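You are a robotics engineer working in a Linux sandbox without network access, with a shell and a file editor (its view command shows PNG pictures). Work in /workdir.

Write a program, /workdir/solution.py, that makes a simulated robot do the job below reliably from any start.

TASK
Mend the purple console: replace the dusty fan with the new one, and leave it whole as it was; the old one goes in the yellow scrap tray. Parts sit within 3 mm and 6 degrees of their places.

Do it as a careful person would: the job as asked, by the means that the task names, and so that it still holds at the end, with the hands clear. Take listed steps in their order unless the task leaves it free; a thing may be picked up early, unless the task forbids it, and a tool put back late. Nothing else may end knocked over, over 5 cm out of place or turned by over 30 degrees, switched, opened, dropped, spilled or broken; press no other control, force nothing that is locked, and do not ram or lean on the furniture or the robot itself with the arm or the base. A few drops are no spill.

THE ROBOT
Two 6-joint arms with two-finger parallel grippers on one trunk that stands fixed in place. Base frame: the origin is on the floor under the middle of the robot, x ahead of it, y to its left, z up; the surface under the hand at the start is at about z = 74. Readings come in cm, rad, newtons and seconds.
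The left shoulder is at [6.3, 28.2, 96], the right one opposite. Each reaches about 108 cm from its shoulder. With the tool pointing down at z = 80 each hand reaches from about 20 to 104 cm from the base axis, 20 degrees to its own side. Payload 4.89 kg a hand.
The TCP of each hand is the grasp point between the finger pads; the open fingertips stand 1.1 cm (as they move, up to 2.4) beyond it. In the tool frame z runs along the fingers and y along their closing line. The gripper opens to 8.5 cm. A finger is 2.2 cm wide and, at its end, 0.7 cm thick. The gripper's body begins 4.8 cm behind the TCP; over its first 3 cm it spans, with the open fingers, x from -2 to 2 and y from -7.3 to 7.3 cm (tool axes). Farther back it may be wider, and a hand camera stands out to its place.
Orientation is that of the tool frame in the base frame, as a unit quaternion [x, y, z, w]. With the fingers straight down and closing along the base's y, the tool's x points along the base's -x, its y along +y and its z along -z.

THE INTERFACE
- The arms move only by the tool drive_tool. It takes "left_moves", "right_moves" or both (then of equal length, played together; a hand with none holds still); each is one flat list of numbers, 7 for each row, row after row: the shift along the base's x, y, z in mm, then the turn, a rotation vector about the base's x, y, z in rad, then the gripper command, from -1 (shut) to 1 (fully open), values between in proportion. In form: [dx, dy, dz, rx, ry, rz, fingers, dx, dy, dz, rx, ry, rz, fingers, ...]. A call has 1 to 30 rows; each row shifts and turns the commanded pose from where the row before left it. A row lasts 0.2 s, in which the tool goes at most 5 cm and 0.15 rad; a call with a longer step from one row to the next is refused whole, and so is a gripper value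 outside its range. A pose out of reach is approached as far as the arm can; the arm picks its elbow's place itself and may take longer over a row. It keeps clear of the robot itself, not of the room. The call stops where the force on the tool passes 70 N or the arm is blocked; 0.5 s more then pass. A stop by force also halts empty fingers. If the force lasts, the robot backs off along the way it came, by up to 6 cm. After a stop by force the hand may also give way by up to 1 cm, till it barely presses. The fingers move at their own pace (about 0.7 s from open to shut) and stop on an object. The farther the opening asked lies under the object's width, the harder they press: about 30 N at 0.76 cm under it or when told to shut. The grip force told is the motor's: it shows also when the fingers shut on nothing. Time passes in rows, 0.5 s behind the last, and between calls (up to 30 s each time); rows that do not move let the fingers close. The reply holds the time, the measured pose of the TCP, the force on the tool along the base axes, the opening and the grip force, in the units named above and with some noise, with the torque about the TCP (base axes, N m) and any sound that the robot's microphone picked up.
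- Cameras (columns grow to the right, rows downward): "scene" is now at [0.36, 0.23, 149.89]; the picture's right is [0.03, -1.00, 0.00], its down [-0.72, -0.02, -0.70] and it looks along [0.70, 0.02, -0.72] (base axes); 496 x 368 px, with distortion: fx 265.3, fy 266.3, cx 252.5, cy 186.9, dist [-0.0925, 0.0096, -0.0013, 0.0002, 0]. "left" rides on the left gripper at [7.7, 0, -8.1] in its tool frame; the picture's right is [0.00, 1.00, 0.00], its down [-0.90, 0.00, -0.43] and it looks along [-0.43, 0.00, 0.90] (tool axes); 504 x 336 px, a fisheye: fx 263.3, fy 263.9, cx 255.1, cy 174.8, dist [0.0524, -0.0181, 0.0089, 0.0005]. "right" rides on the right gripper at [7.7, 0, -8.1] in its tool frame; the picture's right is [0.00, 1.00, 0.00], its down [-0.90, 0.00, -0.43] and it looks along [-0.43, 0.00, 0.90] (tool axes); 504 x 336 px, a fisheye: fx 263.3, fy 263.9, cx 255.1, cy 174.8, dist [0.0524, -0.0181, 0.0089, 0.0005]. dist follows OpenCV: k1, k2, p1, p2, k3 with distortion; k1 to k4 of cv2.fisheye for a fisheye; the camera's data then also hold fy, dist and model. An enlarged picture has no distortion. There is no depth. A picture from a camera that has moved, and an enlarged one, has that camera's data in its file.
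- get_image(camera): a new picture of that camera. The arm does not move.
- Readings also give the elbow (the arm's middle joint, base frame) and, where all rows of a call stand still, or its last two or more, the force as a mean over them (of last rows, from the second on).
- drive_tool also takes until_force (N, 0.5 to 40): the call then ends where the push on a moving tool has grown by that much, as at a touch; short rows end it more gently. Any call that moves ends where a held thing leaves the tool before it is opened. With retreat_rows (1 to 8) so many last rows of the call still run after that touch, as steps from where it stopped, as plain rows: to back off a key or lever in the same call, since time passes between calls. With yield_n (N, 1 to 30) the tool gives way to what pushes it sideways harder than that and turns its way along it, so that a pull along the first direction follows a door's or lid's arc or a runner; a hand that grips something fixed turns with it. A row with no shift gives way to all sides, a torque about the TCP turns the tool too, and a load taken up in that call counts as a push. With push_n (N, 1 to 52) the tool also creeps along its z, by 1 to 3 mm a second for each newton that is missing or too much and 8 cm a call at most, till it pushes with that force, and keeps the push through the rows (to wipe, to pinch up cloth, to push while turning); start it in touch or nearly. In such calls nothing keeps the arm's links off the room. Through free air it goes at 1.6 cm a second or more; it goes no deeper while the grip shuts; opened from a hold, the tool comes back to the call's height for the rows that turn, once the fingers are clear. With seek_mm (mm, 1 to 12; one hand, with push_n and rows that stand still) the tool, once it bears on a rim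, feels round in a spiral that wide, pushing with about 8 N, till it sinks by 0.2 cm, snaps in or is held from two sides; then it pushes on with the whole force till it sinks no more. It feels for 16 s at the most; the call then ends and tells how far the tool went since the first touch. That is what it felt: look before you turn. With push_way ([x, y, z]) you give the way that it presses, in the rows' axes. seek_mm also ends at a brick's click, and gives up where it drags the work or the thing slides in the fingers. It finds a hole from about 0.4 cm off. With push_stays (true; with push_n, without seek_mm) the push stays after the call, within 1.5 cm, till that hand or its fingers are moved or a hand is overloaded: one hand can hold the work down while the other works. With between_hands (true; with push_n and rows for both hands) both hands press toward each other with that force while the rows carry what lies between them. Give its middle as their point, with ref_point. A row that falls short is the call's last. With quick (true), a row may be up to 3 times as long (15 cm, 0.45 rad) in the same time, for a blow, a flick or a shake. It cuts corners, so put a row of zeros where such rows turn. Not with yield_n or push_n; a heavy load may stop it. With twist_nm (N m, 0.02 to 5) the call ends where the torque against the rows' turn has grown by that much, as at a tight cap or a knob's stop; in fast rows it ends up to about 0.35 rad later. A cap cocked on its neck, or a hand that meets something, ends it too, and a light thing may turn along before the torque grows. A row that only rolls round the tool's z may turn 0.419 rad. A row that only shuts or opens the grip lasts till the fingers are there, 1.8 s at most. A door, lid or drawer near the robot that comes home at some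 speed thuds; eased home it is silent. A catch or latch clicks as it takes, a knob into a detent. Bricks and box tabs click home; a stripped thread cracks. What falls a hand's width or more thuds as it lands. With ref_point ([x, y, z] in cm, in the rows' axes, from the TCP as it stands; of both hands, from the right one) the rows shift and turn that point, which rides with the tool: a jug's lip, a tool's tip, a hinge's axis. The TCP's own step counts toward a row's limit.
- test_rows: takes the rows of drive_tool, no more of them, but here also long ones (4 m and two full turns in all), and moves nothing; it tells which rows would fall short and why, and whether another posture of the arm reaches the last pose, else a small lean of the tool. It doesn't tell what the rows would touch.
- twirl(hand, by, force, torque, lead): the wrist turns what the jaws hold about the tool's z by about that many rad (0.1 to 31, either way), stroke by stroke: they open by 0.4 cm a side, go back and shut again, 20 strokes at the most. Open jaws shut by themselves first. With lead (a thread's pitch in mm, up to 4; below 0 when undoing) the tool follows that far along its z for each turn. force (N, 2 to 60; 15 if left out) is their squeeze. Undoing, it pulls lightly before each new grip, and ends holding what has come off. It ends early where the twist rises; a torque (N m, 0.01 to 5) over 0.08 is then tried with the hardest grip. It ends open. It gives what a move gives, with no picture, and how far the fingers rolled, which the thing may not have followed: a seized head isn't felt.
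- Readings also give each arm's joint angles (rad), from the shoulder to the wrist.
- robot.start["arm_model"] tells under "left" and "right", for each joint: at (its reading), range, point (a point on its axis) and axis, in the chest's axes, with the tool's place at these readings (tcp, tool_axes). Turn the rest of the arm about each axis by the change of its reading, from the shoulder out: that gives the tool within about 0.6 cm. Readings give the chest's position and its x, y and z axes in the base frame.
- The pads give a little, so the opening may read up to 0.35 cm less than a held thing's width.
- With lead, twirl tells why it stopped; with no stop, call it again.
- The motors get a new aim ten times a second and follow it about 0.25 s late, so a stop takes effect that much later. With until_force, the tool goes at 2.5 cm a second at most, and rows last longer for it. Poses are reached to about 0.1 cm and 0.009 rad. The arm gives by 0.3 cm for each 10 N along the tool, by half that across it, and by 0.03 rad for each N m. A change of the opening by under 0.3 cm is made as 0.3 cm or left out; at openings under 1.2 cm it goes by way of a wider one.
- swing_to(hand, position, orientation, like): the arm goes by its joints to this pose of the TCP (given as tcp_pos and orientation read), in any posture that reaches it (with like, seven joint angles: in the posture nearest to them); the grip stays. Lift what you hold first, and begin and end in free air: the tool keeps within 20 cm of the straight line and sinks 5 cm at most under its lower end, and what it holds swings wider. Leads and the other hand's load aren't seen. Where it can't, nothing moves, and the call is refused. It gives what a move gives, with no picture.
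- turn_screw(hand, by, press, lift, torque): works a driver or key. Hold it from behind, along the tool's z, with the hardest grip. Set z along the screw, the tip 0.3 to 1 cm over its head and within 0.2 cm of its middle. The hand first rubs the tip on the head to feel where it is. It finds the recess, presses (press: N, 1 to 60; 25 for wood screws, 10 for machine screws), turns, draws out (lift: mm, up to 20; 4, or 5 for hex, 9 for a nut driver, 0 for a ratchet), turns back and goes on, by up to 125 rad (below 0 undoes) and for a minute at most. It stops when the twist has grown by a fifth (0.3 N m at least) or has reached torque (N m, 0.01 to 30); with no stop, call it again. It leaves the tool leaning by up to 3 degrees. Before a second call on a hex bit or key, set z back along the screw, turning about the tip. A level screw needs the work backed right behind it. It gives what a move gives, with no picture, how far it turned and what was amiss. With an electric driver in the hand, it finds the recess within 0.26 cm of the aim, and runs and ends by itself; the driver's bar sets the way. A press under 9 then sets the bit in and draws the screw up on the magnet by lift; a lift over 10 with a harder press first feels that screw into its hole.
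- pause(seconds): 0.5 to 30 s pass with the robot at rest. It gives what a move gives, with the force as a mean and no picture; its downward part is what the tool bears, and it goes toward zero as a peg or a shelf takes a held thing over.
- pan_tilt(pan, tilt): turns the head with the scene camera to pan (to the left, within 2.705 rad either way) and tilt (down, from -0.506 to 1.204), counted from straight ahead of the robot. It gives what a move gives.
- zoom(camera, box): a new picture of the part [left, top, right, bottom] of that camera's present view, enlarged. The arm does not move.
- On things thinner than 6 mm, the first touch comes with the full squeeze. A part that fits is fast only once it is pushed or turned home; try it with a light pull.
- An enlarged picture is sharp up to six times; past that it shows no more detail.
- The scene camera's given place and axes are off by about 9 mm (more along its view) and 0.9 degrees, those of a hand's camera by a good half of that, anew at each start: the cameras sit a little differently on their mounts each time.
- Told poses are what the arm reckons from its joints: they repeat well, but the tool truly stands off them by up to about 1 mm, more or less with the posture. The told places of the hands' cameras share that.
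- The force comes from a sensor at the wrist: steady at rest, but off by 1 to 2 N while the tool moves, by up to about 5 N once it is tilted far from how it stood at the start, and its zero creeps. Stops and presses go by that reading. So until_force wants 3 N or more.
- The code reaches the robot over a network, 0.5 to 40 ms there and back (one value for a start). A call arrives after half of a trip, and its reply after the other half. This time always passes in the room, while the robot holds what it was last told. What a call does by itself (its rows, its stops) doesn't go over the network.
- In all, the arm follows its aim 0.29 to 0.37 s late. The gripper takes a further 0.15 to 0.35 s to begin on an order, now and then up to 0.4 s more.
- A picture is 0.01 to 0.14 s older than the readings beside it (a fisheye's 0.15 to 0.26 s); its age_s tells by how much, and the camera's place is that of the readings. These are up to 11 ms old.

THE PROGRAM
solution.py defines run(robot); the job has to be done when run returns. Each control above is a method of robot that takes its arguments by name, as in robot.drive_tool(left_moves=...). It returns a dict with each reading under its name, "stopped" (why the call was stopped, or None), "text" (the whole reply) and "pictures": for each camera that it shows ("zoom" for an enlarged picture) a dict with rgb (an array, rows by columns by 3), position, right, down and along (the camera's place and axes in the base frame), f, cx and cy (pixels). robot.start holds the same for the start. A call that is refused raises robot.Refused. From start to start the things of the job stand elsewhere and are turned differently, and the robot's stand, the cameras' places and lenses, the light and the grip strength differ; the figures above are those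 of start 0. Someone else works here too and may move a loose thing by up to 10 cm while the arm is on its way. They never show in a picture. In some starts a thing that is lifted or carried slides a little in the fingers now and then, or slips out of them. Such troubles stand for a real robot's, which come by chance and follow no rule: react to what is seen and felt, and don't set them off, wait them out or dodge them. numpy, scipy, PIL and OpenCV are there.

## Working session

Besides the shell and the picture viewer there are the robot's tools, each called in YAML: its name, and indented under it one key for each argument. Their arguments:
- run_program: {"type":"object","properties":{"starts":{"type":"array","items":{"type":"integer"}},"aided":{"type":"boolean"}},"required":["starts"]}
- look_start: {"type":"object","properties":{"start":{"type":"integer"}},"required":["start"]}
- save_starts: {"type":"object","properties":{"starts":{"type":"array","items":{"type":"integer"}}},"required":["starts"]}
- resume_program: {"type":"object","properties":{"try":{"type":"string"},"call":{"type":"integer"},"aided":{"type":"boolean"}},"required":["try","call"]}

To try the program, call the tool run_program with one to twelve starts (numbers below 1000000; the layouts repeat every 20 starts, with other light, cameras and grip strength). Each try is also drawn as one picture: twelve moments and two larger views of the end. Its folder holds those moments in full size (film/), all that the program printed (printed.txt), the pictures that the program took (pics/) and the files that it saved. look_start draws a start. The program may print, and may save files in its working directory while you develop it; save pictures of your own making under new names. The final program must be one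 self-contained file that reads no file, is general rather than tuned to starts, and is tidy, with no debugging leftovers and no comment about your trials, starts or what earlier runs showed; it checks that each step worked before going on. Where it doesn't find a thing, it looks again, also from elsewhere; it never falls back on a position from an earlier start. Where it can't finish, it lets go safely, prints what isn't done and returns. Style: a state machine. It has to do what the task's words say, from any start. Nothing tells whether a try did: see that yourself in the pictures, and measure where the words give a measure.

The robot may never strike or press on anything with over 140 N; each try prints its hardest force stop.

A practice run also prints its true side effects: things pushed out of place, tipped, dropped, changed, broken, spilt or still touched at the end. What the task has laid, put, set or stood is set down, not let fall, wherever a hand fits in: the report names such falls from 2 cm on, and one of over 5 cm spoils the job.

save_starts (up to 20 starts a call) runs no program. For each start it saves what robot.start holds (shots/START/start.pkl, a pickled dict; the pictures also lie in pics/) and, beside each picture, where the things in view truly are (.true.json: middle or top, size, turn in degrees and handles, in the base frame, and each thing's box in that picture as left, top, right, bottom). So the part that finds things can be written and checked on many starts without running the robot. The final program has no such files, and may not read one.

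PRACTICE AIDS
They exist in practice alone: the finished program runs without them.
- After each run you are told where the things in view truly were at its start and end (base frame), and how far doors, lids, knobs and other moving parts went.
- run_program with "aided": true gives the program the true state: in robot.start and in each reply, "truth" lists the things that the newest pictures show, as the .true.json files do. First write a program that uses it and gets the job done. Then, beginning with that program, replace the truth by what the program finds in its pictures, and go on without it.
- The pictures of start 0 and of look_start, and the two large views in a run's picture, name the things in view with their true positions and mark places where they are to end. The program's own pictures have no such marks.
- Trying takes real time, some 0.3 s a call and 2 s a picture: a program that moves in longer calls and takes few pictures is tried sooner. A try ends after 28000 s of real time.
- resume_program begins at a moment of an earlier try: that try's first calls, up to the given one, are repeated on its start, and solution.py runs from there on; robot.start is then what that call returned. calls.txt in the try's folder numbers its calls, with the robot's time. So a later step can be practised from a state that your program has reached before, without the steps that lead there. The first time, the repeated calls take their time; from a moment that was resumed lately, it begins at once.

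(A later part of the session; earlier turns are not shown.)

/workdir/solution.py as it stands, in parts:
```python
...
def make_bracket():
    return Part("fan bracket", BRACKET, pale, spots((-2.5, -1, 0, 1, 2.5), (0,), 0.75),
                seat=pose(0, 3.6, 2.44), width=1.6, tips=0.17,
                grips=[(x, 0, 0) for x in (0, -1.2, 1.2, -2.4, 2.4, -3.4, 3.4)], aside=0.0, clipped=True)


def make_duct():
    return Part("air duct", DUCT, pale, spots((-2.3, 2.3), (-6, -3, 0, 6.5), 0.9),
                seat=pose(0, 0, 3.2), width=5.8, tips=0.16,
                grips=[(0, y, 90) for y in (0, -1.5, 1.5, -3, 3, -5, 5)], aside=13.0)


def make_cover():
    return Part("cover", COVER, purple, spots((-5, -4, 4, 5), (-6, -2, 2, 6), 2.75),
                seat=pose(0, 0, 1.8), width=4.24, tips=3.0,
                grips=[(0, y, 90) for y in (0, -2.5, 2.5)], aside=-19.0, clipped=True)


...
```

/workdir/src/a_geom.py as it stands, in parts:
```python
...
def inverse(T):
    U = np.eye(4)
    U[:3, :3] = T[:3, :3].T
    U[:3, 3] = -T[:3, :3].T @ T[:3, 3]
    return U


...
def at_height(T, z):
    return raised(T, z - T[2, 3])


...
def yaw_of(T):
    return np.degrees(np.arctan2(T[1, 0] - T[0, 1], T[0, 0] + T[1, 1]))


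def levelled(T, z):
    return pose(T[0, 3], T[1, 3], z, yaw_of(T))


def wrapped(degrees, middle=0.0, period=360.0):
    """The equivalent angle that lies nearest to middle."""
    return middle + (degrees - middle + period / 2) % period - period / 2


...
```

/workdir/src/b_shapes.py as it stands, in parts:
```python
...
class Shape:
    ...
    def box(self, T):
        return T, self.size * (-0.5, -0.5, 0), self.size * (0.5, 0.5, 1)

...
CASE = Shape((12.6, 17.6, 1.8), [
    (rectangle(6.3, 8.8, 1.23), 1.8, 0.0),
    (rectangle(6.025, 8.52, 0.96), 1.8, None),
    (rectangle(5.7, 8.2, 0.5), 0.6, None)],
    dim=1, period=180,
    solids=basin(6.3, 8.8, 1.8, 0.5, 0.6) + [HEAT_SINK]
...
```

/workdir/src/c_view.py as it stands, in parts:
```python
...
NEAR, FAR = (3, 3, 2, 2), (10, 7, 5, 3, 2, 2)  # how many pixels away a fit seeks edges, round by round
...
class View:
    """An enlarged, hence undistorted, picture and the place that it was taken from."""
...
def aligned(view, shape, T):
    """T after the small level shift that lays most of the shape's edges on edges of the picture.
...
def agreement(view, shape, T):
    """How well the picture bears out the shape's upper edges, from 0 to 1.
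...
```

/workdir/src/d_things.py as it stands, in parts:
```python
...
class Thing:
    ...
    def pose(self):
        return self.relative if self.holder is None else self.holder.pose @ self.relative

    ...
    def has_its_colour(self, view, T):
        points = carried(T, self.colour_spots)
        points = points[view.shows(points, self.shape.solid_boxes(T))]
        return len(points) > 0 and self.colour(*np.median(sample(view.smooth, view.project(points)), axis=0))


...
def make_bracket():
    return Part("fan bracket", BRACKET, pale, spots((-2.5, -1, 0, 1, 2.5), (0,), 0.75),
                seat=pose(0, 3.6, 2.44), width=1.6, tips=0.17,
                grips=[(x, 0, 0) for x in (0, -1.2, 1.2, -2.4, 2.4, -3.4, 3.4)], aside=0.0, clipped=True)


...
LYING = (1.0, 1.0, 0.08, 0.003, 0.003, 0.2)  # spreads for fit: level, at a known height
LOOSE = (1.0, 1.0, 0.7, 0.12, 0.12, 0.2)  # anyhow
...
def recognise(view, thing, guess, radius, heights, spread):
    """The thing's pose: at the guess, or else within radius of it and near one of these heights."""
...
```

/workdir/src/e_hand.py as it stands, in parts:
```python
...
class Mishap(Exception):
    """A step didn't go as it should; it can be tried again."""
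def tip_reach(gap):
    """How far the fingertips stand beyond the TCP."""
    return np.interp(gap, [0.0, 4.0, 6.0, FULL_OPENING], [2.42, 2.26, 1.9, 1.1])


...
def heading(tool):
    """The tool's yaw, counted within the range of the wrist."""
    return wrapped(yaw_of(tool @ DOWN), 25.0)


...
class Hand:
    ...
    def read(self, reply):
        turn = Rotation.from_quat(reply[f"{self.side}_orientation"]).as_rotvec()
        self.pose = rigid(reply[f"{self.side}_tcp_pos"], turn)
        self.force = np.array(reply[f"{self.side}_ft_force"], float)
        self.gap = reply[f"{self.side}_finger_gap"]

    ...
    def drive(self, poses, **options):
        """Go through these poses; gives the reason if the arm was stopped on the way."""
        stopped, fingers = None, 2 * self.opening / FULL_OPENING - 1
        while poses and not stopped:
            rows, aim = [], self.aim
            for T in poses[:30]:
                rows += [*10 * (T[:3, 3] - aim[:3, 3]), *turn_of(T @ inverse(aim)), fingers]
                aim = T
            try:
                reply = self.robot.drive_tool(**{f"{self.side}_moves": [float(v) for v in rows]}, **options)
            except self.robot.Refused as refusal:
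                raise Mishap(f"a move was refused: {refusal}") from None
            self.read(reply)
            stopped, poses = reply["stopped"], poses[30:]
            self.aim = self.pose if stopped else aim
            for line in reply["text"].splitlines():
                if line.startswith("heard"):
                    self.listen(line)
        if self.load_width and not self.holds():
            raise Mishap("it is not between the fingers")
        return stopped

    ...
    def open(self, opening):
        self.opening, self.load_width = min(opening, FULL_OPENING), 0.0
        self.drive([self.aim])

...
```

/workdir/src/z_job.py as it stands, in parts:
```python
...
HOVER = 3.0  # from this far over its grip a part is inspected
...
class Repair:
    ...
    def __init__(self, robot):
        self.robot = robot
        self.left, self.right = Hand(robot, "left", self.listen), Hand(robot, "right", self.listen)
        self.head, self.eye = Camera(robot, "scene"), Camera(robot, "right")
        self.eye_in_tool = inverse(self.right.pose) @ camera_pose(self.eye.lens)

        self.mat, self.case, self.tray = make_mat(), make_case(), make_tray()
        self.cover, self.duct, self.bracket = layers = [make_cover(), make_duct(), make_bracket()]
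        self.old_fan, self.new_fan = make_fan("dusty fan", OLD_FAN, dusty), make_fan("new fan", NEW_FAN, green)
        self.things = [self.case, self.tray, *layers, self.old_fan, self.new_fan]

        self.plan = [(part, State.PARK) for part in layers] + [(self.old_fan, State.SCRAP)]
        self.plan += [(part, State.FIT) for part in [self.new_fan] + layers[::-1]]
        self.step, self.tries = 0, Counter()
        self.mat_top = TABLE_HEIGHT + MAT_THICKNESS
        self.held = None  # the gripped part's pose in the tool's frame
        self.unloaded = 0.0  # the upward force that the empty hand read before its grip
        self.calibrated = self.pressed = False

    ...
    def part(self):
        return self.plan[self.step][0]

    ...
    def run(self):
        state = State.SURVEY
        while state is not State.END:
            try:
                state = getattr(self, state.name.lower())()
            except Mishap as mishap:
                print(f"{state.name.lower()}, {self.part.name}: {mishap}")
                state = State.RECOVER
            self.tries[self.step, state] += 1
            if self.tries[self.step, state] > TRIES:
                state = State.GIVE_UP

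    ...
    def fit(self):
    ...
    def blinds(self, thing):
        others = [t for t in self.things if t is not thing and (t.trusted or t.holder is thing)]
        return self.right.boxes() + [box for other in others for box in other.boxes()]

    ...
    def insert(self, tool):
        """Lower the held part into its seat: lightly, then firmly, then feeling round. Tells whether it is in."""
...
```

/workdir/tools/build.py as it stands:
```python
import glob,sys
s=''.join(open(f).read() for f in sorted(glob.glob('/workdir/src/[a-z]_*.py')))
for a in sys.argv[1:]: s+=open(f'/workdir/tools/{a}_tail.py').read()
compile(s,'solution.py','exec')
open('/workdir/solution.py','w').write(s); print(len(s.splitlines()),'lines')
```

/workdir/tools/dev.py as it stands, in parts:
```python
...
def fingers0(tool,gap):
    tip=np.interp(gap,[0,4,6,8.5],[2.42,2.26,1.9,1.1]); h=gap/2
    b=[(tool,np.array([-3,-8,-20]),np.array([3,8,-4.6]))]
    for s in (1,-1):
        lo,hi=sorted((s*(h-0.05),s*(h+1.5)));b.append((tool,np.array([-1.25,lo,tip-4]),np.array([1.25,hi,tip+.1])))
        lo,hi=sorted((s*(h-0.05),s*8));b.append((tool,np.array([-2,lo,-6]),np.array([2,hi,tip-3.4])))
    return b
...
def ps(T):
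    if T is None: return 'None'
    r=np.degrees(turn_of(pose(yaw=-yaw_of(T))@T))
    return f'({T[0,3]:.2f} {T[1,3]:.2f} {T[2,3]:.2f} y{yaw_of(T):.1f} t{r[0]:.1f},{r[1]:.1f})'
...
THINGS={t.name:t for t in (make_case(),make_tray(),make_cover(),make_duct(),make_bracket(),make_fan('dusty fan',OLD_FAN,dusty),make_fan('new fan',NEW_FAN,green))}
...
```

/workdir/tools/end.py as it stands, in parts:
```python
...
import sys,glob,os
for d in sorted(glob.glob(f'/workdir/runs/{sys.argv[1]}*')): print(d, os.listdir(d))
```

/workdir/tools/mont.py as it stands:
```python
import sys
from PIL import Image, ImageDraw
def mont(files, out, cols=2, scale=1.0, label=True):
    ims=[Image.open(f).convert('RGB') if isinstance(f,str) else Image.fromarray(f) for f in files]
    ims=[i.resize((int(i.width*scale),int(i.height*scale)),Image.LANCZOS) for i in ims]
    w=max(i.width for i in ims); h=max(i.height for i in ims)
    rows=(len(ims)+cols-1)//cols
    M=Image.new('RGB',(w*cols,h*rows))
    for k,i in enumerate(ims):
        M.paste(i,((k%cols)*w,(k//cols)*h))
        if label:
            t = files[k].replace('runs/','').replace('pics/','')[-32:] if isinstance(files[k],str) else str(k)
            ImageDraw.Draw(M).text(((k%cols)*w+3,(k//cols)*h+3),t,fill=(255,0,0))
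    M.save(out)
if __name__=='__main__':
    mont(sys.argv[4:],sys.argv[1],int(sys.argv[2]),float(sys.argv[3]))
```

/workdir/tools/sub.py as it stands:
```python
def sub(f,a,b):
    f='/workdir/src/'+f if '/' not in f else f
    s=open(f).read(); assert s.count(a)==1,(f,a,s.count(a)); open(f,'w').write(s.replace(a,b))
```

View /workdir/view/leaf.png

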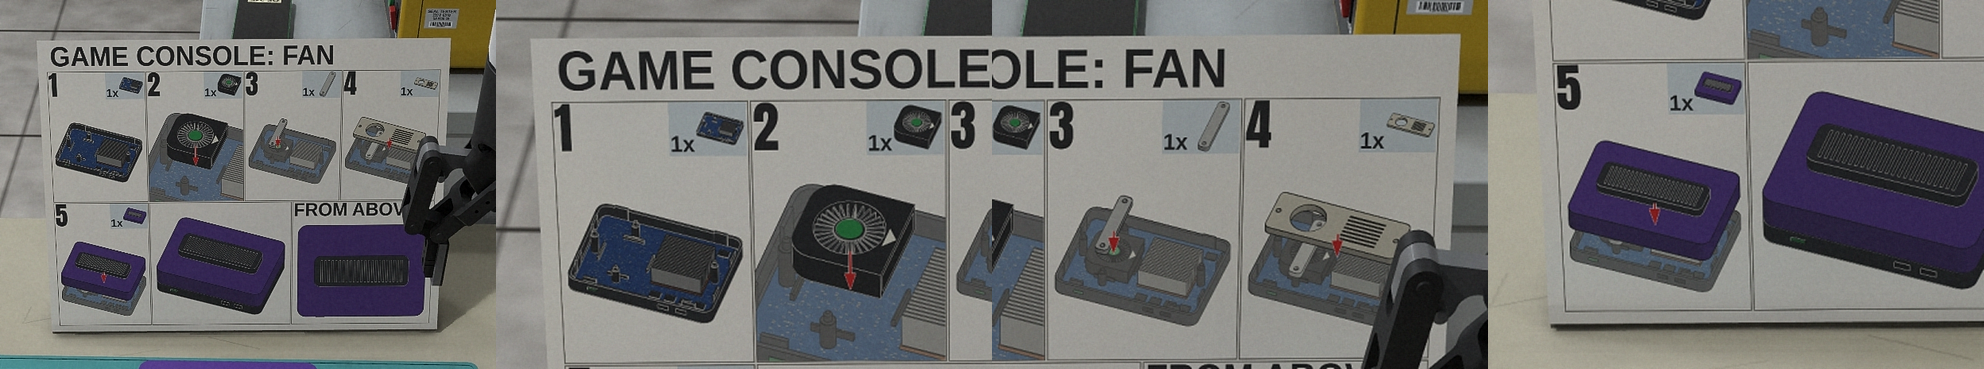

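```bash
cd /workdir && cat > /tmp/x.py <<'EOF'
import sys; sys.path.insert(0,'/workdir/tools')
from sub import sub
sub('e_hand.py','''            try:
                reply = self.robot.drive_tool(**{f"{self.side}_moves": [float(v) for v in rows]}, **options)
            except self.robot.Refused as refusal:
                raise Mishap(f"a move was refused: {refusal}") from None
''','''            reply = self.robot.drive_tool(**{f"{self.side}_moves": [float(v) for v in rows]}, **options)
''')
sub('z_job.py','''            except Mishap as mishap:
                print(f"{state.name.lower()}, {self.part.name}: {mishap}")
''','''            except (Mishap, self.robot.Refused) as mishap:
                print(f"{state.name.lower()}, {self.part.name}: {mishap}")
''')
sub('z_job.py','''            except Mishap as mishap:
                print(f"while stopping: {mishap}")
''','''            except (Mishap, self.robot.Refused) as mishap:
                print(f"while stopping: {mishap}")
''')
EOF
python3 /tmp/x.py && python3 tools/build.py && awk 'length>120{print FILENAME": "FNR}' solution.py; grep -n -i -E "truth|debug|open\(['\"]|pickle|trial|earlier run|start [0-9]|todo|practice" solution.py; python3 -m pyflakes solution.py 2>&1 | head
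python3 - <<'EOF'
import ast,re
s=open('/workdir/solution.py').read(); t=ast.parse(s)
names=[n.name for n in ast.walk(t) if isinstance(n,(ast.FunctionDef,ast.ClassDef))]
for n in t.body:
    if isinstance(n,ast.Assign):
        names+=[x.id for tg in n.targets for x in ast.walk(tg) if isinstance(x,ast.Name)]
print([n for n in set(names) if len(re.findall(r'\b'+n+r'\b',s))<2])
attrs=set(re.findall(r'self\.(\w+)',s)); print([a for a in attrs if len(re.findall(r'\.'+a+r'\b',s))<2 and not re.search(r'def '+a+r'\b',s)])
EOF
cp solution.py /tmp/final_candidate.py
```

```text
1509 lines
python3.13: No module named pyflakes
['unclip', 'drag', 'give_up', 'finish', 'inspect', 'press', 'park', 'survey', 'recover', 'locate', 'prepare', 'lift']
['bracket']
```

```bash
cd /workdir && cat > /tmp/x.py <<'EOF'
import sys; sys.path.insert(0,'/workdir/tools')
from sub import sub
sub('z_job.py','''        self.cover, self.duct, self.bracket = layers = [make_cover(), make_duct(), make_bracket()]
''','''        self.cover, self.duct = make_cover(), make_duct()
        layers = [self.cover, self.duct, make_bracket()]  # what lies over the fan, from the top down
''')
EOF
python3 /tmp/x.py && python3 tools/build.py && grep -n "self.bracket" solution.py tools/debug_tail.py; md5sum solution.py; tail -5 solution.py
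```

```text
1510 lines
2b0943220478ca4dbfc2e7d38557e327  solution.py
            left.move(LEFT_REST)


def run(robot):
    Repair(robot).run()
```

run_program:
  starts: [212,313,414,515,616,717,818,919,1020,1121,1222,1323]
  aided: false

```text
start 212: the program ran to its end; ended at 298 s after 238 calls; force stops 0; side effects: none; picture: runs/029_start212/film.png
truly, at the start (base frame, cm): new fan middle [65.0, -13.8, 75.6], turned -109.0 degrees; console cover middle [69.5, 3.0, 78.5], turned -90.0 degrees; scrap top [69.5, 21.2, 75.1], turned -90.0 degrees; yellow scrap tray middle [69.5, 21.2, 76.0], turned -90.0 degrees; console case middle [69.5, 3.0, 76.6], turned -90.0 degrees; work tray middle [69.5, 3.0, 74.3], turned -90.0 degrees
truly, at the end (base frame, cm): new fan middle [69.7, 6.5, 76.2], turned -90.0 degrees; console cover middle [69.7, 2.9, 78.5], turned -90.0 degrees; dusty fan middle [69.6, 21.3, 76.0], turned -90.0 degrees; scrap top [69.5, 21.2, 75.1], turned -90.0 degrees; console case middle [69.7, 2.9, 76.6], turned -90.0 degrees; work tray middle [69.5, 3.0, 74.3], turned -90.0 degrees; yellow scrap tray middle [69.5, 21.2, 76.0], turned -90.0 degrees; console leaflet middle [95.7, 2.9, 87.3], turned -87.0 degrees
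The new fan is in, the console is closed, and the dusty fan lies in the scrap tray.

start 313: the program ran to its end; ended at 325 s after 251 calls; force stops 0; side effects: none; picture: runs/029_start313/film.png
truly, at the start (base frame, cm): new fan middle [61.4, -22.5, 75.6], turned -168.0 degrees; console cover middle [69.5, -7.0, 78.5], turned -90.0 degrees; scrap top [69.5, 11.2, 75.1], turned -90.0 degrees; yellow scrap tray middle [69.5, 11.2, 76.0], turned -90.0 degrees; console case middle [69.5, -7.0, 76.6], turned -90.0 degrees; work tray middle [69.5, -7.0, 74.3], turned -90.0 degrees
truly, at the end (base frame, cm): new fan middle [69.7, -3.4, 76.2], turned -90.0 degrees; console cover middle [69.8, -7.0, 78.5], turned -90.0 degrees; dusty fan middle [69.5, 11.3, 76.0], turned -90.0 degrees; scrap top [69.5, 11.2, 75.1], turned -90.0 degrees; console case middle [69.8, -7.0, 76.6], turned -90.0 degrees; work tray middle [69.5, -7.0, 74.3], turned -90.0 degrees; yellow scrap tray middle [69.5, 11.2, 76.0], turned -90.0 degrees; console leaflet middle [96.8, -10.7, 87.3], turned -90.0 degrees
The new fan is in, the console is closed, and the dusty fan lies in the scrap tray.

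start 414: the program ran to its end; ended at 373 s after 277 calls; force stops 0; side effects: none; picture: runs/029_start414/film.png
truly, at the start (base frame, cm): new fan middle [63.6, -18.7, 75.6], turned -101.0 degrees; console cover middle [69.5, -2.0, 78.5], turned -90.0 degrees; scrap top [69.5, 16.2, 75.1], turned -90.0 degrees; yellow scrap tray middle [69.5, 16.2, 76.0], turned -90.0 degrees; console case middle [69.5, -2.0, 76.6], turned -90.0 degrees; work tray middle [69.5, -2.0, 74.3], turned -90.0 degrees
truly, at the end (base frame, cm): new fan middle [69.6, 1.5, 76.2], turned -90.0 degrees; console cover middle [69.7, -2.0, 78.5], turned -90.0 degrees; dusty fan middle [69.5, 16.3, 76.0], turned -90.0 degrees; scrap top [69.5, 16.2, 75.1], turned -90.0 degrees; console case middle [69.7, -2.0, 76.6], turned -90.0 degrees; work tray middle [69.5, -2.0, 74.3], turned -90.0 degrees; yellow scrap tray middle [69.5, 16.2, 76.0], turned -90.0 degrees; console leaflet middle [96.1, 0.9, 87.3], turned -87.0 degrees
fit, cover: it is not between the fingers
The new fan is in, the console is closed, and the dusty fan lies in the scrap tray.

start 515: the program ran to its end; ended at 337 s after 252 calls; force stops 0; side effects: none; picture: runs/029_start515/film.png
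truly, at the start (base frame, cm): new fan middle [71.0, -28.7, 75.6], turned 178.0 degrees; console cover middle [74.5, -12.0, 78.5], turned -90.0 degrees; scrap top [74.5, 6.2, 75.1], turned -90.0 degrees; yellow scrap tray middle [74.5, 6.2, 76.0], turned -90.0 degrees; console case middle [74.5, -12.0, 76.6], turned -90.0 degrees; work tray middle [74.5, -12.0, 74.3], turned -90.0 degrees
truly, at the end (base frame, cm): new fan middle [74.6, -8.4, 76.2], turned -90.0 degrees; console cover middle [74.6, -12.0, 78.5], turned -90.0 degrees; dusty fan middle [74.6, 6.3, 76.0], turned -90.0 degrees; scrap top [74.5, 6.2, 75.1], turned -90.0 degrees; console case middle [74.6, -12.0, 76.6], turned -90.0 degrees; work tray middle [74.5, -12.0, 74.3], turned -90.0 degrees; yellow scrap tray middle [74.5, 6.2, 76.0], turned -90.0 degrees; console leaflet middle [100.3, -5.1, 87.3], turned -84.0 degrees
The new fan is in, the console is closed, and the dusty fan lies in the scrap tray.

start 616: the program ran to its end; ended at 331 s after 248 calls; force stops 0; side effects: none; picture: runs/029_start616/film.png
truly, at the start (base frame, cm): new fan middle [65.1, -20.3, 75.6], turned 26.0 degrees; console cover middle [69.5, -2.0, 78.5], turned -90.0 degrees; scrap top [69.5, 16.2, 75.1], turned -90.0 degrees; yellow scrap tray middle [69.5, 16.2, 76.0], turned -90.0 degrees; console case middle [69.5, -2.0, 76.6], turned -90.0 degrees; work tray middle [69.5, -2.0, 74.3], turned -90.0 degrees
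truly, at the end (base frame, cm): new fan middle [69.7, 1.4, 76.2], turned -90.0 degrees; console cover middle [69.7, -2.1, 78.5], turned -90.0 degrees; dusty fan middle [69.5, 16.3, 76.0], turned -90.0 degrees; scrap top [69.5, 16.2, 75.1], turned -90.0 degrees; console case middle [69.7, -2.1, 76.6], turned -90.0 degrees; work tray middle [69.5, -2.0, 74.3], turned -90.0 degrees; yellow scrap tray middle [69.5, 16.2, 76.0], turned -90.0 degrees; console leaflet middle [94.4, 0.8, 87.3], turned -87.0 degrees
The new fan is in, the console is closed, and the dusty fan lies in the scrap tray.

start 717: the program ran to its end; ended at 325 s after 257 calls; force stops 0; side effects: none; picture: runs/029_start717/film.png
truly, at the start (base frame, cm): new fan middle [61.7, -14.2, 75.6], turned 126.0 degrees; console cover middle [69.5, 3.0, 78.5], turned -90.0 degrees; scrap top [69.5, 21.2, 75.1], turned -90.0 degrees; yellow scrap tray middle [69.5, 21.2, 76.0], turned -90.0 degrees; console case middle [69.5, 3.0, 76.6], turned -90.0 degrees; work tray middle [69.5, 3.0, 74.3], turned -90.0 degrees
truly, at the end (base frame, cm): new fan middle [69.6, 6.6, 76.2], turned -90.0 degrees; console cover middle [69.6, 3.0, 78.5], turned -90.0 degrees; dusty fan middle [69.5, 21.3, 76.0], turned -90.0 degrees; scrap top [69.5, 21.2, 75.1], turned -90.0 degrees; console case middle [69.6, 3.0, 76.6], turned -90.0 degrees; work tray middle [69.5, 3.0, 74.3], turned -90.0 degrees; yellow scrap tray middle [69.5, 21.2, 76.0], turned -90.0 degrees; console leaflet middle [94.6, 10.2, 87.3], turned -91.0 degrees
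The new fan is in, the console is closed, and the dusty fan lies in the scrap tray.

start 818: the program ran to its end; ended at 344 s after 266 calls; force stops 0; side effects: none; picture: runs/029_start818/film.png
truly, at the start (base frame, cm): new fan middle [63.9, -19.2, 75.6], turned -110.0 degrees; console cover middle [69.5, -2.0, 78.5], turned -90.0 degrees; scrap top [69.5, 16.2, 75.1], turned -90.0 degrees; yellow scrap tray middle [69.5, 16.2, 76.0], turned -90.0 degrees; console case middle [69.5, -2.0, 76.6], turned -90.0 degrees; work tray middle [69.5, -2.0, 74.3], turned -90.0 degrees
truly, at the end (base frame, cm): new fan middle [69.5, 1.5, 76.2], turned -90.0 degrees; console cover middle [69.5, -2.1, 78.5], turned -90.0 degrees; dusty fan middle [69.5, 16.4, 76.0], turned -90.0 degrees; scrap top [69.5, 16.2, 75.1], turned -90.0 degrees; console case middle [69.5, -2.1, 76.6], turned -90.0 degrees; work tray middle [69.5, -2.0, 74.3], turned -90.0 degrees; yellow scrap tray middle [69.5, 16.2, 76.0], turned -90.0 degrees; console leaflet middle [96.2, -8.3, 87.3], turned -93.0 degrees
fit, air duct: it is not between the fingers
The new fan is in, the console is closed, and the dusty fan lies in the scrap tray.

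start 919: the program ran to its end; ended at 331 s after 260 calls; force stops 0; side effects: none; picture: runs/029_start919/film.png
truly, at the start (base frame, cm): new fan middle [59.4, -26.4, 75.6], turned 175.0 degrees; console cover middle [64.5, -7.0, 78.5], turned -90.0 degrees; scrap top [64.5, 11.2, 75.1], turned -90.0 degrees; yellow scrap tray middle [64.5, 11.2, 76.0], turned -90.0 degrees; console case middle [64.5, -7.0, 76.6], turned -90.0 degrees; work tray middle [64.5, -7.0, 74.3], turned -90.0 degrees
truly, at the end (base frame, cm): new fan middle [64.5, -3.5, 76.2], turned -90.0 degrees; console cover middle [64.5, -7.1, 78.5], turned -90.0 degrees; dusty fan middle [64.5, 11.3, 76.0], turned -90.0 degrees; scrap top [64.5, 11.2, 75.1], turned -90.0 degrees; console case middle [64.5, -7.1, 76.6], turned -90.0 degrees; work tray middle [64.5, -7.0, 74.3], turned -90.0 degrees; yellow scrap tray middle [64.5, 11.2, 76.0], turned -90.0 degrees; console leaflet middle [89.6, -11.9, 87.3], turned -89.0 degrees
The new fan is in, the console is closed, and the dusty fan lies in the scrap tray.

start 1020: the program ran to its end; ended at 378 s after 285 calls; force stops 0; side effects: none; picture: runs/029_start1020/film.png
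truly, at the start (base frame, cm): new fan middle [67.5, -14.5, 75.6], turned -90.0 degrees; console cover middle [69.5, 3.0, 78.5], turned -90.0 degrees; scrap top [69.5, 21.2, 75.1], turned -90.0 degrees; yellow scrap tray middle [69.5, 21.2, 76.0], turned -90.0 degrees; console case middle [69.5, 3.0, 76.6], turned -90.0 degrees; work tray middle [69.5, 3.0, 74.3], turned -90.0 degrees; console leaflet middle [95.4, 1.8, 87.3], turned -88.0 degrees
truly, at the end (base frame, cm): new fan middle [69.6, 6.6, 76.2], turned -90.0 degrees; console cover middle [69.6, 3.0, 78.5], turned -90.0 degrees; dusty fan middle [69.6, 21.2, 76.0], turned -90.0 degrees; scrap top [69.5, 21.2, 75.1], turned -90.0 degrees; console case middle [69.6, 3.0, 76.6], turned -90.0 degrees; work tray middle [69.5, 3.0, 74.3], turned -90.0 degrees; yellow scrap tray middle [69.5, 21.2, 76.0], turned -90.0 degrees; console leaflet middle [95.4, 1.8, 87.3], turned -88.0 degrees
fit, new fan: it is not between the fingers
inspect, cover: it isn't under the hand
The new fan is in, the console is closed, and the dusty fan lies in the scrap tray.

start 1121: the program ran to its end; ended at 323 s after 245 calls; force stops 0; side effects: none; picture: runs/029_start1121/film.png
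truly, at the start (base frame, cm): new fan middle [61.7, -25.7, 75.6], turned 87.0 degrees; console cover middle [69.5, -7.0, 78.5], turned -90.0 degrees; scrap top [69.5, 11.2, 75.1], turned -90.0 degrees; yellow scrap tray middle [69.5, 11.2, 76.0], turned -90.0 degrees; console case middle [69.5, -7.0, 76.6], turned -90.0 degrees; work tray middle [69.5, -7.0, 74.3], turned -90.0 degrees
truly, at the end (base frame, cm): new fan middle [69.6, -3.4, 76.2], turned -91.0 degrees; console cover middle [69.6, -7.0, 78.5], turned -90.0 degrees; dusty fan middle [69.5, 11.3, 76.0], turned -90.0 degrees; scrap top [69.5, 11.2, 75.1], turned -90.0 degrees; console case middle [69.6, -7.0, 76.6], turned -90.0 degrees; work tray middle [69.5, -7.0, 74.3], turned -90.0 degrees; yellow scrap tray middle [69.5, 11.2, 76.0], turned -90.0 degrees; console leaflet middle [96.4, -1.8, 87.3], turned -91.0 degrees
The new fan is in, the console is closed, and the dusty fan lies in the scrap tray.

start 1222: the program ran to its end; ended at 366 s after 265 calls; force stops 0; side effects: none; picture: runs/029_start1222/film.png
truly, at the start (base frame, cm): new fan middle [72.0, -16.0, 75.6], turned 93.0 degrees; console cover middle [74.5, 3.0, 78.5], turned -90.0 degrees; scrap top [74.5, 21.2, 75.1], turned -90.0 degrees; yellow scrap tray middle [74.5, 21.2, 76.0], turned -90.0 degrees; console case middle [74.5, 3.0, 76.6], turned -90.0 degrees; work tray middle [74.5, 3.0, 74.3], turned -90.0 degrees
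truly, at the end (base frame, cm): new fan middle [74.8, 6.5, 76.2], turned -91.0 degrees; console cover middle [74.8, 2.9, 78.5], turned -90.0 degrees; dusty fan middle [74.5, 21.2, 76.0], turned -91.0 degrees; scrap top [74.5, 21.2, 75.1], turned -90.0 degrees; console case middle [74.8, 2.9, 76.6], turned -90.0 degrees; work tray middle [74.5, 3.0, 74.3], turned -90.0 degrees; yellow scrap tray middle [74.5, 21.2, 76.0], turned -90.0 degrees; console leaflet middle [100.6, 1.5, 87.3], turned -92.0 degrees
park, air duct: it is not between the fingers
inspect, new fan: it isn't under the hand
The new fan is in, the console is closed, and the dusty fan lies in the scrap tray.

start 1323: the program ran to its end; ended at 376 s after 272 calls; force stops 0; side effects: none; picture: runs/029_start1323/film.png
truly, at the start (base frame, cm): new fan middle [67.5, -19.5, 75.6], turned -90.0 degrees; console cover middle [69.5, -2.0, 78.5], turned -90.0 degrees; scrap top [69.5, 16.2, 75.1], turned -90.0 degrees; yellow scrap tray middle [69.5, 16.2, 76.0], turned -90.0 degrees; console case middle [69.5, -2.0, 76.6], turned -90.0 degrees; work tray middle [69.5, -2.0, 74.3], turned -90.0 degrees
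truly, at the end (base frame, cm): new fan middle [69.5, 1.5, 76.2], turned -90.0 degrees; console cover middle [69.5, -2.1, 78.5], turned -90.0 degrees; dusty fan middle [69.5, 16.3, 76.0], turned -90.0 degrees; scrap top [69.5, 16.2, 75.1], turned -90.0 degrees; console case middle [69.5, -2.1, 76.6], turned -90.0 degrees; work tray middle [69.5, -2.0, 74.3], turned -90.0 degrees; yellow scrap tray middle [69.5, 16.2, 76.0], turned -90.0 degrees; console leaflet middle [94.8, -1.7, 87.3], turned -93.0 degrees
fit, air duct: it is not between the fingers
The new fan is in, the console is closed, and the dusty fan lies in the scrap tray.
```

```bash
cd /workdir && ls runs/029_start212/pics | tail -6 && cat runs/029_start212/pics/$(ls runs/029_start212/pics | grep json | tail -1) && tail -5 runs/029_start212/calls.txt | cut -c1-200 && cat tools/dev.py
```

```text
261_zoom.json
261_zoom.png
265_zoom.json
265_zoom.png
271_zoom.json
271_zoom.png
{"position": [69.7, -4.97, 92.95], "right": [-1.0, 0.0038, 0.0019], "down": [0.0042, 0.9048, 0.4258], "along": [-0.0002, 0.4258, -0.9048], "f": 341.7, "cx": 271.8, "cy": 300.2, "age_s": 0.169}234 293.4 s drive_tool
235 294.7 s drive_tool
236 296.1 s drive_tool
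237 296.1 s zoom
238 297.6 s drive_tool
import sys,pickle,glob,json,os,time
import numpy as np, cv2
np.set_printoptions(suppress=True,precision=3,linewidth=200)
sys.path.insert(0,'/workdir/tools')
from mont import mont
for f in sorted(glob.glob('/workdir/src/[a-z]_*.py')): exec(compile(open(f).read(),f,'exec'))
def fingers0(tool,gap):
    tip=np.interp(gap,[0,4,6,8.5],[2.42,2.26,1.9,1.1]); h=gap/2
    b=[(tool,np.array([-3,-8,-20]),np.array([3,8,-4.6]))]
    for s in (1,-1):
        lo,hi=sorted((s*(h-0.05),s*(h+1.5)));b.append((tool,np.array([-1.25,lo,tip-4]),np.array([1.25,hi,tip+.1])))
        lo,hi=sorted((s*(h-0.05),s*8));b.append((tool,np.array([-2,lo,-6]),np.array([2,hi,tip-3.4])))
    return b
def load0(f,mount=np.eye(4),gap=8.5):
    d=pickle.load(open(f,'rb')); T=np.eye(4); T[:3,:3]=Rotation.from_quat(d['quat']).as_matrix(); T[:3,3]=d['pos']
    v=View(d['pic'],mount); v.blinds=fingers0(T,gap); v.tool=T; v.truth={t['name']:t for t in d['truth'] or []}; v.rgb=np.asarray(d['pic']['rgb'],np.float32)
    return v
def draw(v,items,scale=1.5,gain=1.0):
    im=cv2.resize(np.clip(v.rgb*gain,0,255).astype(np.uint8),None,fx=scale,fy=scale,interpolation=cv2.INTER_CUBIC)
    for sh,T in items:
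        if T is None: continue
        m=Match(v,sh,T,2.5); h=(np.abs(m.errors(v,T))<1)&(m.firmness>0.1)
        for p,k in zip(v.project(carried(T,m.points)),h):
            cv2.circle(im,tuple(np.round(((p+.5)*scale-.5)*16).astype(int)),int(16*0.6*scale),(0,255,0) if k else (255,0,0),-1,cv2.LINE_AA,4)
    return im
def ortho(v,T,z,hx,hy,res=60):
    xs=np.arange(-hx,hx,1/res); ys=np.arange(-hy,hy,1/res)
    X,Y=np.meshgrid(xs,ys,indexing='ij')
    P=carried(T,np.stack([X,Y,np.full_like(X,z)],-1))
    return sample(v.rgb,v.project(P))
def grid(im,hx,hy,res=60,gain=1):
    im=np.clip(im*gain,0,255).astype(np.uint8).copy()
    for x in range(-int(hx),int(hx)+1):
        for y in range(-int(hy),int(hy)+1):
            cv2.drawMarker(im,(int(round((y+hy)*res)),int(round((x+hx)*res))),(255,0,0) if x and y else (255,255,0),cv2.MARKER_CROSS,7,1)
    return im
def ps(T):
    if T is None: return 'None'
    r=np.degrees(turn_of(pose(yaw=-yaw_of(T))@T))
    return f'({T[0,3]:.2f} {T[1,3]:.2f} {T[2,3]:.2f} y{yaw_of(T):.1f} t{r[0]:.1f},{r[1]:.1f})'
def groups(view,shape,T):
    points,pixels,_,across=view.edges(shape,T); seen=view.shows(points,shape.solid_boxes(T))&(shape.to_twin<=0)
    m=np.sum(sample(view.field,pixels)*doubled(across),axis=1)
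    return ' '.join(f'{g}:{m[seen&(shape.groups==g)].mean():.2f}' for g in np.unique(shape.groups) if (seen&(shape.groups==g)).sum()>=6)
from PIL import Image
def recs(run):
    d=glob.glob(f'/workdir/runs/{run}')[0]; R=pickle.load(open(d+'/rec.pkl','rb')); files=sorted(glob.glob(d+'/pics/*_zoom.png'))
    for r in R: r['file']=files[r['pic']]; r['run']=os.path.basename(d)
    return R
def vw(r):
    p=dict(r['cam']); p['rgb']=np.array(Image.open(r['file']).convert('RGB'))
    v=View(p,np.eye(4)); v.camera=r['camera']; v.blinds=r['blinds']; v.rgb=p['rgb'].astype(np.float32); return v
THINGS={t.name:t for t in (make_case(),make_tray(),make_cover(),make_duct(),make_bracket(),make_fan('dusty fan',OLD_FAN,dusty),make_fan('new fan',NEW_FAN,green))}
def show(run,pics,cols=3,scale=1.25,gain=1.0,out='/workdir/view/m.png'):
    R=recs(run); ims=[]
    for p in pics:
        rr=[r for r in R if r['pic']==p]; im=None
        for r in rr:
            v=vw(r)
            if im is None: im=cv2.resize(np.clip(v.rgb*gain,0,255).astype(np.uint8),None,fx=scale,fy=scale,interpolation=cv2.INTER_CUBIC)
            T=r['T'] if r['T'] is not None else r['guess']; sh=THINGS[r['name']].shape
            m=Match(v,sh,T,2.5); h=(np.abs(m.errors(v,T))<1)&(m.firmness>0.1)
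            for q,k in zip(v.project(carried(T,m.points)),h):
                cv2.circle(im,tuple(np.round(((q+.5)*scale-.5)*16).astype(int)),int(16*0.6*scale),((0,255,0) if k else (255,0,0)) if r['T'] is not None else (255,255,0),-1,cv2.LINE_AA,4)
        cv2.putText(im,f'p{p}',(30,20),0,0.6,(255,255,0),2); ims.append(im)
    mont(ims,out,cols,label=False)
def geomfit(R, mk, p0, psp, reach=(5,3,2.5,2), zsp=0.5):
    p=np.array(p0,float); vs=[vw(r) for r in R]; Ts=[r['T'] for r in R]
    for v in vs:
        T,lo,hi=v.blinds[0]; v.blinds[0]=(T,np.array([-2.1,-8,-20]),np.array([2.1,8,-4.7]))
    sps=[np.array([1,1,zsp,0.02,0.02,0.1]) if r['kind']=='held' else np.array([1,1,zsp,0.003,0.003,0.1]) for r in R]
    for rc in reach:
        sh=mk(p); ms=[Match(v,sh,T,rc) for v,T in zip(vs,Ts)]
        idx=[np.array([np.flatnonzero((sh.points==q).all(1))[0] for q in m.points]) for m in ms]
        def res(x):
            s=mk(p+x[:len(p)]); out=[(p+x[:len(p)]-p0)/psp]
            for k,(v,m,T,i) in enumerate(zip(vs,ms,Ts,idx)):
                q=x[len(p)+6*k:len(p)+6*k+6]; m.points=s.points[i]
                out+= [q/sps[k], m.errors(v,T@rigid(q[:3],q[3:]))*np.sqrt(m.firmness)/0.5]
            return np.concatenate(out)
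        n=len(p)+6*len(R); r0=res(np.zeros(n)); J=np.array([(res(1e-5*e)-r0)/1e-5 for e in np.eye(n)]).T; d=np.zeros(n)
        for _ in range(8):
            e=r0+J@d; w=1/(1+(e/rc)**2)**2; w[:len(p)]=1
            d=-np.linalg.solve(J.T@(w[:,None]*J),J.T@(w*r0))
        p=p+d[:len(p)]; Ts=[T@rigid(d[len(p)+6*k:][:3],d[len(p)+6*k+3:][:3]) for k,T in enumerate(Ts)]
    return p,Ts,np.sqrt(np.sum(w*e**2)/np.sum(w))*0.5
```

```bash
cd /workdir && cat > tools/hidden.py <<'EOF'
"""Last picture of each run in which the bracket / the duct is seen in the case; offset from its seat."""
import sys; sys.path.insert(0,'/workdir/tools')
from dev import *
ims=[]
for d in sorted(glob.glob(f'/workdir/runs/{sys.argv[1]}*'),key=lambda s:int(s.split('start')[1])):
    files=sorted(glob.glob(d+'/pics/*_zoom.png'))
    def load(f):
        p=json.load(open(f[:-3]+'json')); p['rgb']=np.array(Image.open(f).convert('RGB')); v=View(p,np.eye(4)); v.rgb=p['rgb']; return v
    v=load(files[-1]); c=THINGS['cover']
    g=pose(v.told[0,3],v.told[1,3]+7.7*np.sign(v.told[1,2]),76.5)
    cov=recognise(v,c,g,4.0,[76.5],LOOSE)
    case=levelled(cov,74.7); case=case@pose(yaw=wrapped(yaw_of(case),0,180)-yaw_of(case))
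    k=len(files)-2; line=os.path.basename(d)
    for name in ('air duct','fan bracket'):
        part=THINGS[name]
        while k>0:
            v=load(files[k]); k-=1
            if np.linalg.norm(v.told[:2,3]-(case@part.seat)[:2,3])>9.5: continue
            T=fit(v,part.shape,aligned(v,part.shape,fit(v,part.shape,case@part.seat,LYING,reaches=(12,8,5,3))),LOOSE,reaches=NEAR)
            C=fit(v,CASE,aligned(v,CASE,fit(v,CASE,T@inverse(part.seat),LYING,reaches=(8,5,3))),LOOSE,reaches=NEAR)
            if agreement(v,part.shape,T)>0.45 and part.has_its_colour(v,T) and (name=='air duct' or not THINGS['air duct'].has_its_colour(v,case@THINGS['air duct'].seat)):
                line+=f'  {name} {ps(inverse(C@part.seat)@T)} a={agreement(v,part.shape,T):.2f}'
                im=cv2.resize(v.rgb,(300,300),interpolation=cv2.INTER_AREA); cv2.putText(im,d.split('start')[1],(5,20),0,0.6,(255,255,0),2); ims.append(im); break
        else: line+=f'  {name} NOT FOUND'
    print(line)
mont(ims,'/workdir/view/m.png',6,label=False)
EOF
python3 tools/hidden.py 029
```

```text
Traceback (most recent call last):
  File "/workdir/tools/hidden.py", line 12, in <module>
    case=levelled(cov,74.7); case=case@pose(yaw=wrapped(yaw_of(case),0,180)-yaw_of(case))
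  File "/workdir/src/a_geom.py", line 68, in levelled
    return pose(T[0, 3], T[1, 3], z, yaw_of(T))
                ~^^^^^^
TypeError: 'NoneType' object is not subscriptable
```

View /workdir/view/m.png

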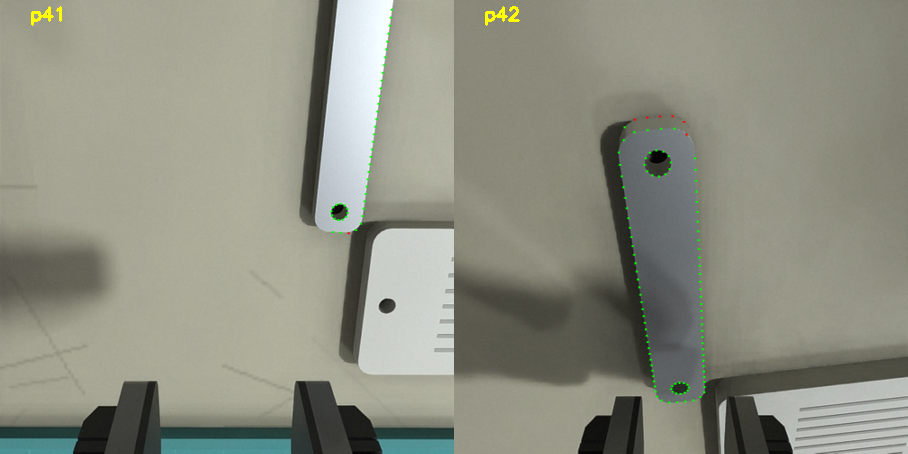

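```bash
cd /workdir && python3 - <<'EOF'
s=open('tools/hidden.py').read()
s=s.replace("""    cov=recognise(v,c,g,4.0,[76.5],LOOSE)
    case=levelled(cov,74.7); case=case@pose(yaw=wrapped(yaw_of(case),0,180)-yaw_of(case))
""","""    case=at_height(g,74.7)
""")
s=s.replace("""v.rgb=p['rgb']; return v""","""v.rgb=p['rgb']; v.tool=v.told@inverse(EYE); return v""")
s=s.replace("ims=[]\n","""ims=[]
EYE=np.eye(4); EYE[:3,:3]=Rotation.from_matrix(np.array([[0,1,0],[-0.9035,0,-0.4286],[-0.4286,0,0.9035]]).T).as_matrix(); EYE[:3,3]=(7.7,0,-8.1)
""",1)
s=s.replace("""            T=fit(v,part""","""            v.blinds=fingers0(v.tool,part.width+0.8)
            T=fit(v,part""")
open('tools/hidden.py','w').write(s)
EOF
python3 tools/hidden.py 029
```

```text
029_start212  air duct (-0.24 0.68 -0.23 y-0.3 t-1.6,0.3) a=0.48  fan bracket NOT FOUND
029_start313  air duct (-0.06 0.01 0.05 y-0.0 t0.0,-0.0) a=0.92  fan bracket (-0.02 -0.01 0.00 y-0.1 t0.3,0.0) a=0.96
029_start414  air duct (-0.01 0.05 0.04 y0.0 t0.0,0.0) a=0.92  fan bracket (0.03 0.02 0.07 y-0.0 t0.0,-0.4) a=0.94
029_start515  air duct (-0.35 0.01 0.14 y-0.2 t0.2,0.4) a=0.90  fan bracket NOT FOUND
029_start616  air duct (0.05 0.02 0.05 y-0.0 t-0.0,-0.1) a=0.91  fan bracket (-0.00 0.02 0.14 y0.1 t0.5,-0.8) a=0.92
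029_start717  air duct (0.00 -0.02 0.06 y-0.1 t0.1,-0.0) a=0.85  fan bracket NOT FOUND
029_start818  air duct NOT FOUND  fan bracket NOT FOUND
029_start919  air duct (0.11 -0.17 0.08 y-0.1 t0.2,1.4) a=0.62  fan bracket (-0.03 -0.00 0.02 y-0.0 t0.4,0.2) a=0.96
029_start1020  air duct (-0.01 -0.35 0.28 y-0.2 t0.0,-0.3) a=0.49  fan bracket (0.02 0.12 0.19 y-1.5 t-0.3,-3.0) a=0.49
029_start1121  air duct (-0.02 0.02 0.05 y-0.1 t0.0,-0.1) a=0.92  fan bracket (-0.03 -0.01 0.01 y-0.0 t0.2,0.1) a=0.96
029_start1222  air duct (-0.61 -0.03 -0.14 y0.0 t-0.3,0.5) a=0.47  fan bracket NOT FOUND
029_start1323  air duct (0.02 0.00 0.04 y0.2 t0.1,-0.0) a=0.92  fan bracket (-0.69 -0.10 0.13 y0.0 t2.3,-0.3) a=0.95
```

```bash
cd /workdir && cat > tools/hidden.py <<'EOF'
"""Last picture of each run in which the bracket / the duct is seen in the case; offset from its seat."""
import sys; sys.path.insert(0,'/workdir/tools')
from dev import *
from multiprocessing import Pool
EYE=np.eye(4); EYE[:3,:3]=Rotation.from_matrix(np.array([[0,1,0],[-0.9035,0,-0.4286],[-0.4286,0,0.9035]]).T).as_matrix(); EYE[:3,3]=(7.7,0,-8.1)
def load(f):
    p=json.load(open(f[:-3]+'json')); p['rgb']=np.array(Image.open(f).convert('RGB')); v=View(p,np.eye(4)); v.rgb=p['rgb']; v.tool=v.told@inverse(EYE); return v
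def one(d):
    cv2.setNumThreads(1)
    files=sorted(glob.glob(d+'/pics/*_zoom.png')); ims=[]
    case=pose(*load(files[-1]).tool[:2,3],74.7)
    k=len(files)-2; line=os.path.basename(d)
    for name in ('air duct','fan bracket'):
        part=THINGS[name]; seat=case@part.seat
        want=seat[2,3]+part.tips+tip_reach(part.width)+HOVER; want_yaw=part.grips[0][2]
        while k>0:
            v=load(files[k]); k-=1
            if np.linalg.norm(v.tool[:2,3]-seat[:2,3])>2.5 or abs(v.tool[2,3]-want)>0.7 or abs(wrapped(heading(v.tool),want_yaw,180)-want_yaw)>15: continue
            v.blinds=fingers0(v.tool,part.width+1.0); v.blinds[0]=(v.tool,np.array([-2.1,-8,-20]),np.array([2.1,8,-4.7]))
            T=recognise(v,part,seat,2.0,seat[2,3]+np.array([-1,0,1]),LOOSE)
            if T is None: line+=f'  {name} no fit'
            else:
                v.blinds=v.blinds+[part.shape.box(T)]
                C=fit(v,CASE,T@inverse(part.seat),LOOSE,reaches=(5,3,2,2))
                line+=f'  {name} {ps(inverse(C@part.seat)@T)} a={agreement(v,part.shape,T):.2f}/{agreement(v,CASE,C):.2f}'
            im=cv2.resize(v.rgb,(300,300),interpolation=cv2.INTER_AREA); cv2.putText(im,d.split('start')[1],(5,20),0,0.6,(255,255,0),2); ims.append(im); break
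        else: line+=f'  {name} NOT FOUND'
    return line,ims
ims=[]
for line,i in map(one,sorted(glob.glob(f'/workdir/runs/{sys.argv[1]}*'),key=lambda s:int(s.split('start')[1]))):
    print(line); ims+=i
mont(ims,'/workdir/view/hidden.png',6,label=False)
EOF
python3 tools/hidden.py 029
```

```text
029_start212  air duct no fit  fan bracket (-0.01 -0.00 -0.00 y-0.0 t-0.1,0.0) a=0.96/0.75
029_start313  air duct no fit  fan bracket (-0.02 -0.00 0.00 y-0.1 t0.4,0.0) a=0.96/0.82
029_start414  air duct no fit  fan bracket (-0.01 -0.01 -0.02 y-0.0 t0.3,-0.1) a=0.96/0.83
029_start515  air duct no fit  fan bracket (-0.03 -0.02 0.03 y0.2 t0.5,0.2) a=0.96/0.82
029_start616  air duct no fit  fan bracket (-0.02 0.00 -0.01 y0.0 t0.6,-0.0) a=0.96/0.83
029_start717  air duct no fit  fan bracket (-0.05 -0.00 0.04 y0.3 t0.0,0.2) a=0.96/0.83
029_start818  air duct no fit  fan bracket (-0.03 -0.00 0.02 y0.0 t0.3,0.2) a=0.96/0.82
029_start919  air duct no fit  fan bracket (-0.04 -0.00 0.02 y-0.0 t0.4,0.2) a=0.96/0.81
029_start1020  air duct no fit  fan bracket (-0.02 -0.00 0.01 y-0.0 t0.2,0.2) a=0.96/0.79
029_start1121  air duct no fit  fan bracket (-0.03 -0.01 0.01 y-0.0 t0.2,0.2) a=0.96/0.83
029_start1222  air duct no fit  fan bracket (-0.03 -0.01 -0.00 y0.1 t-0.1,0.0) a=0.96/0.79
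029_start1323  air duct no fit  fan bracket (-0.02 -0.01 0.00 y0.0 t0.4,0.0) a=0.96/0.83
```

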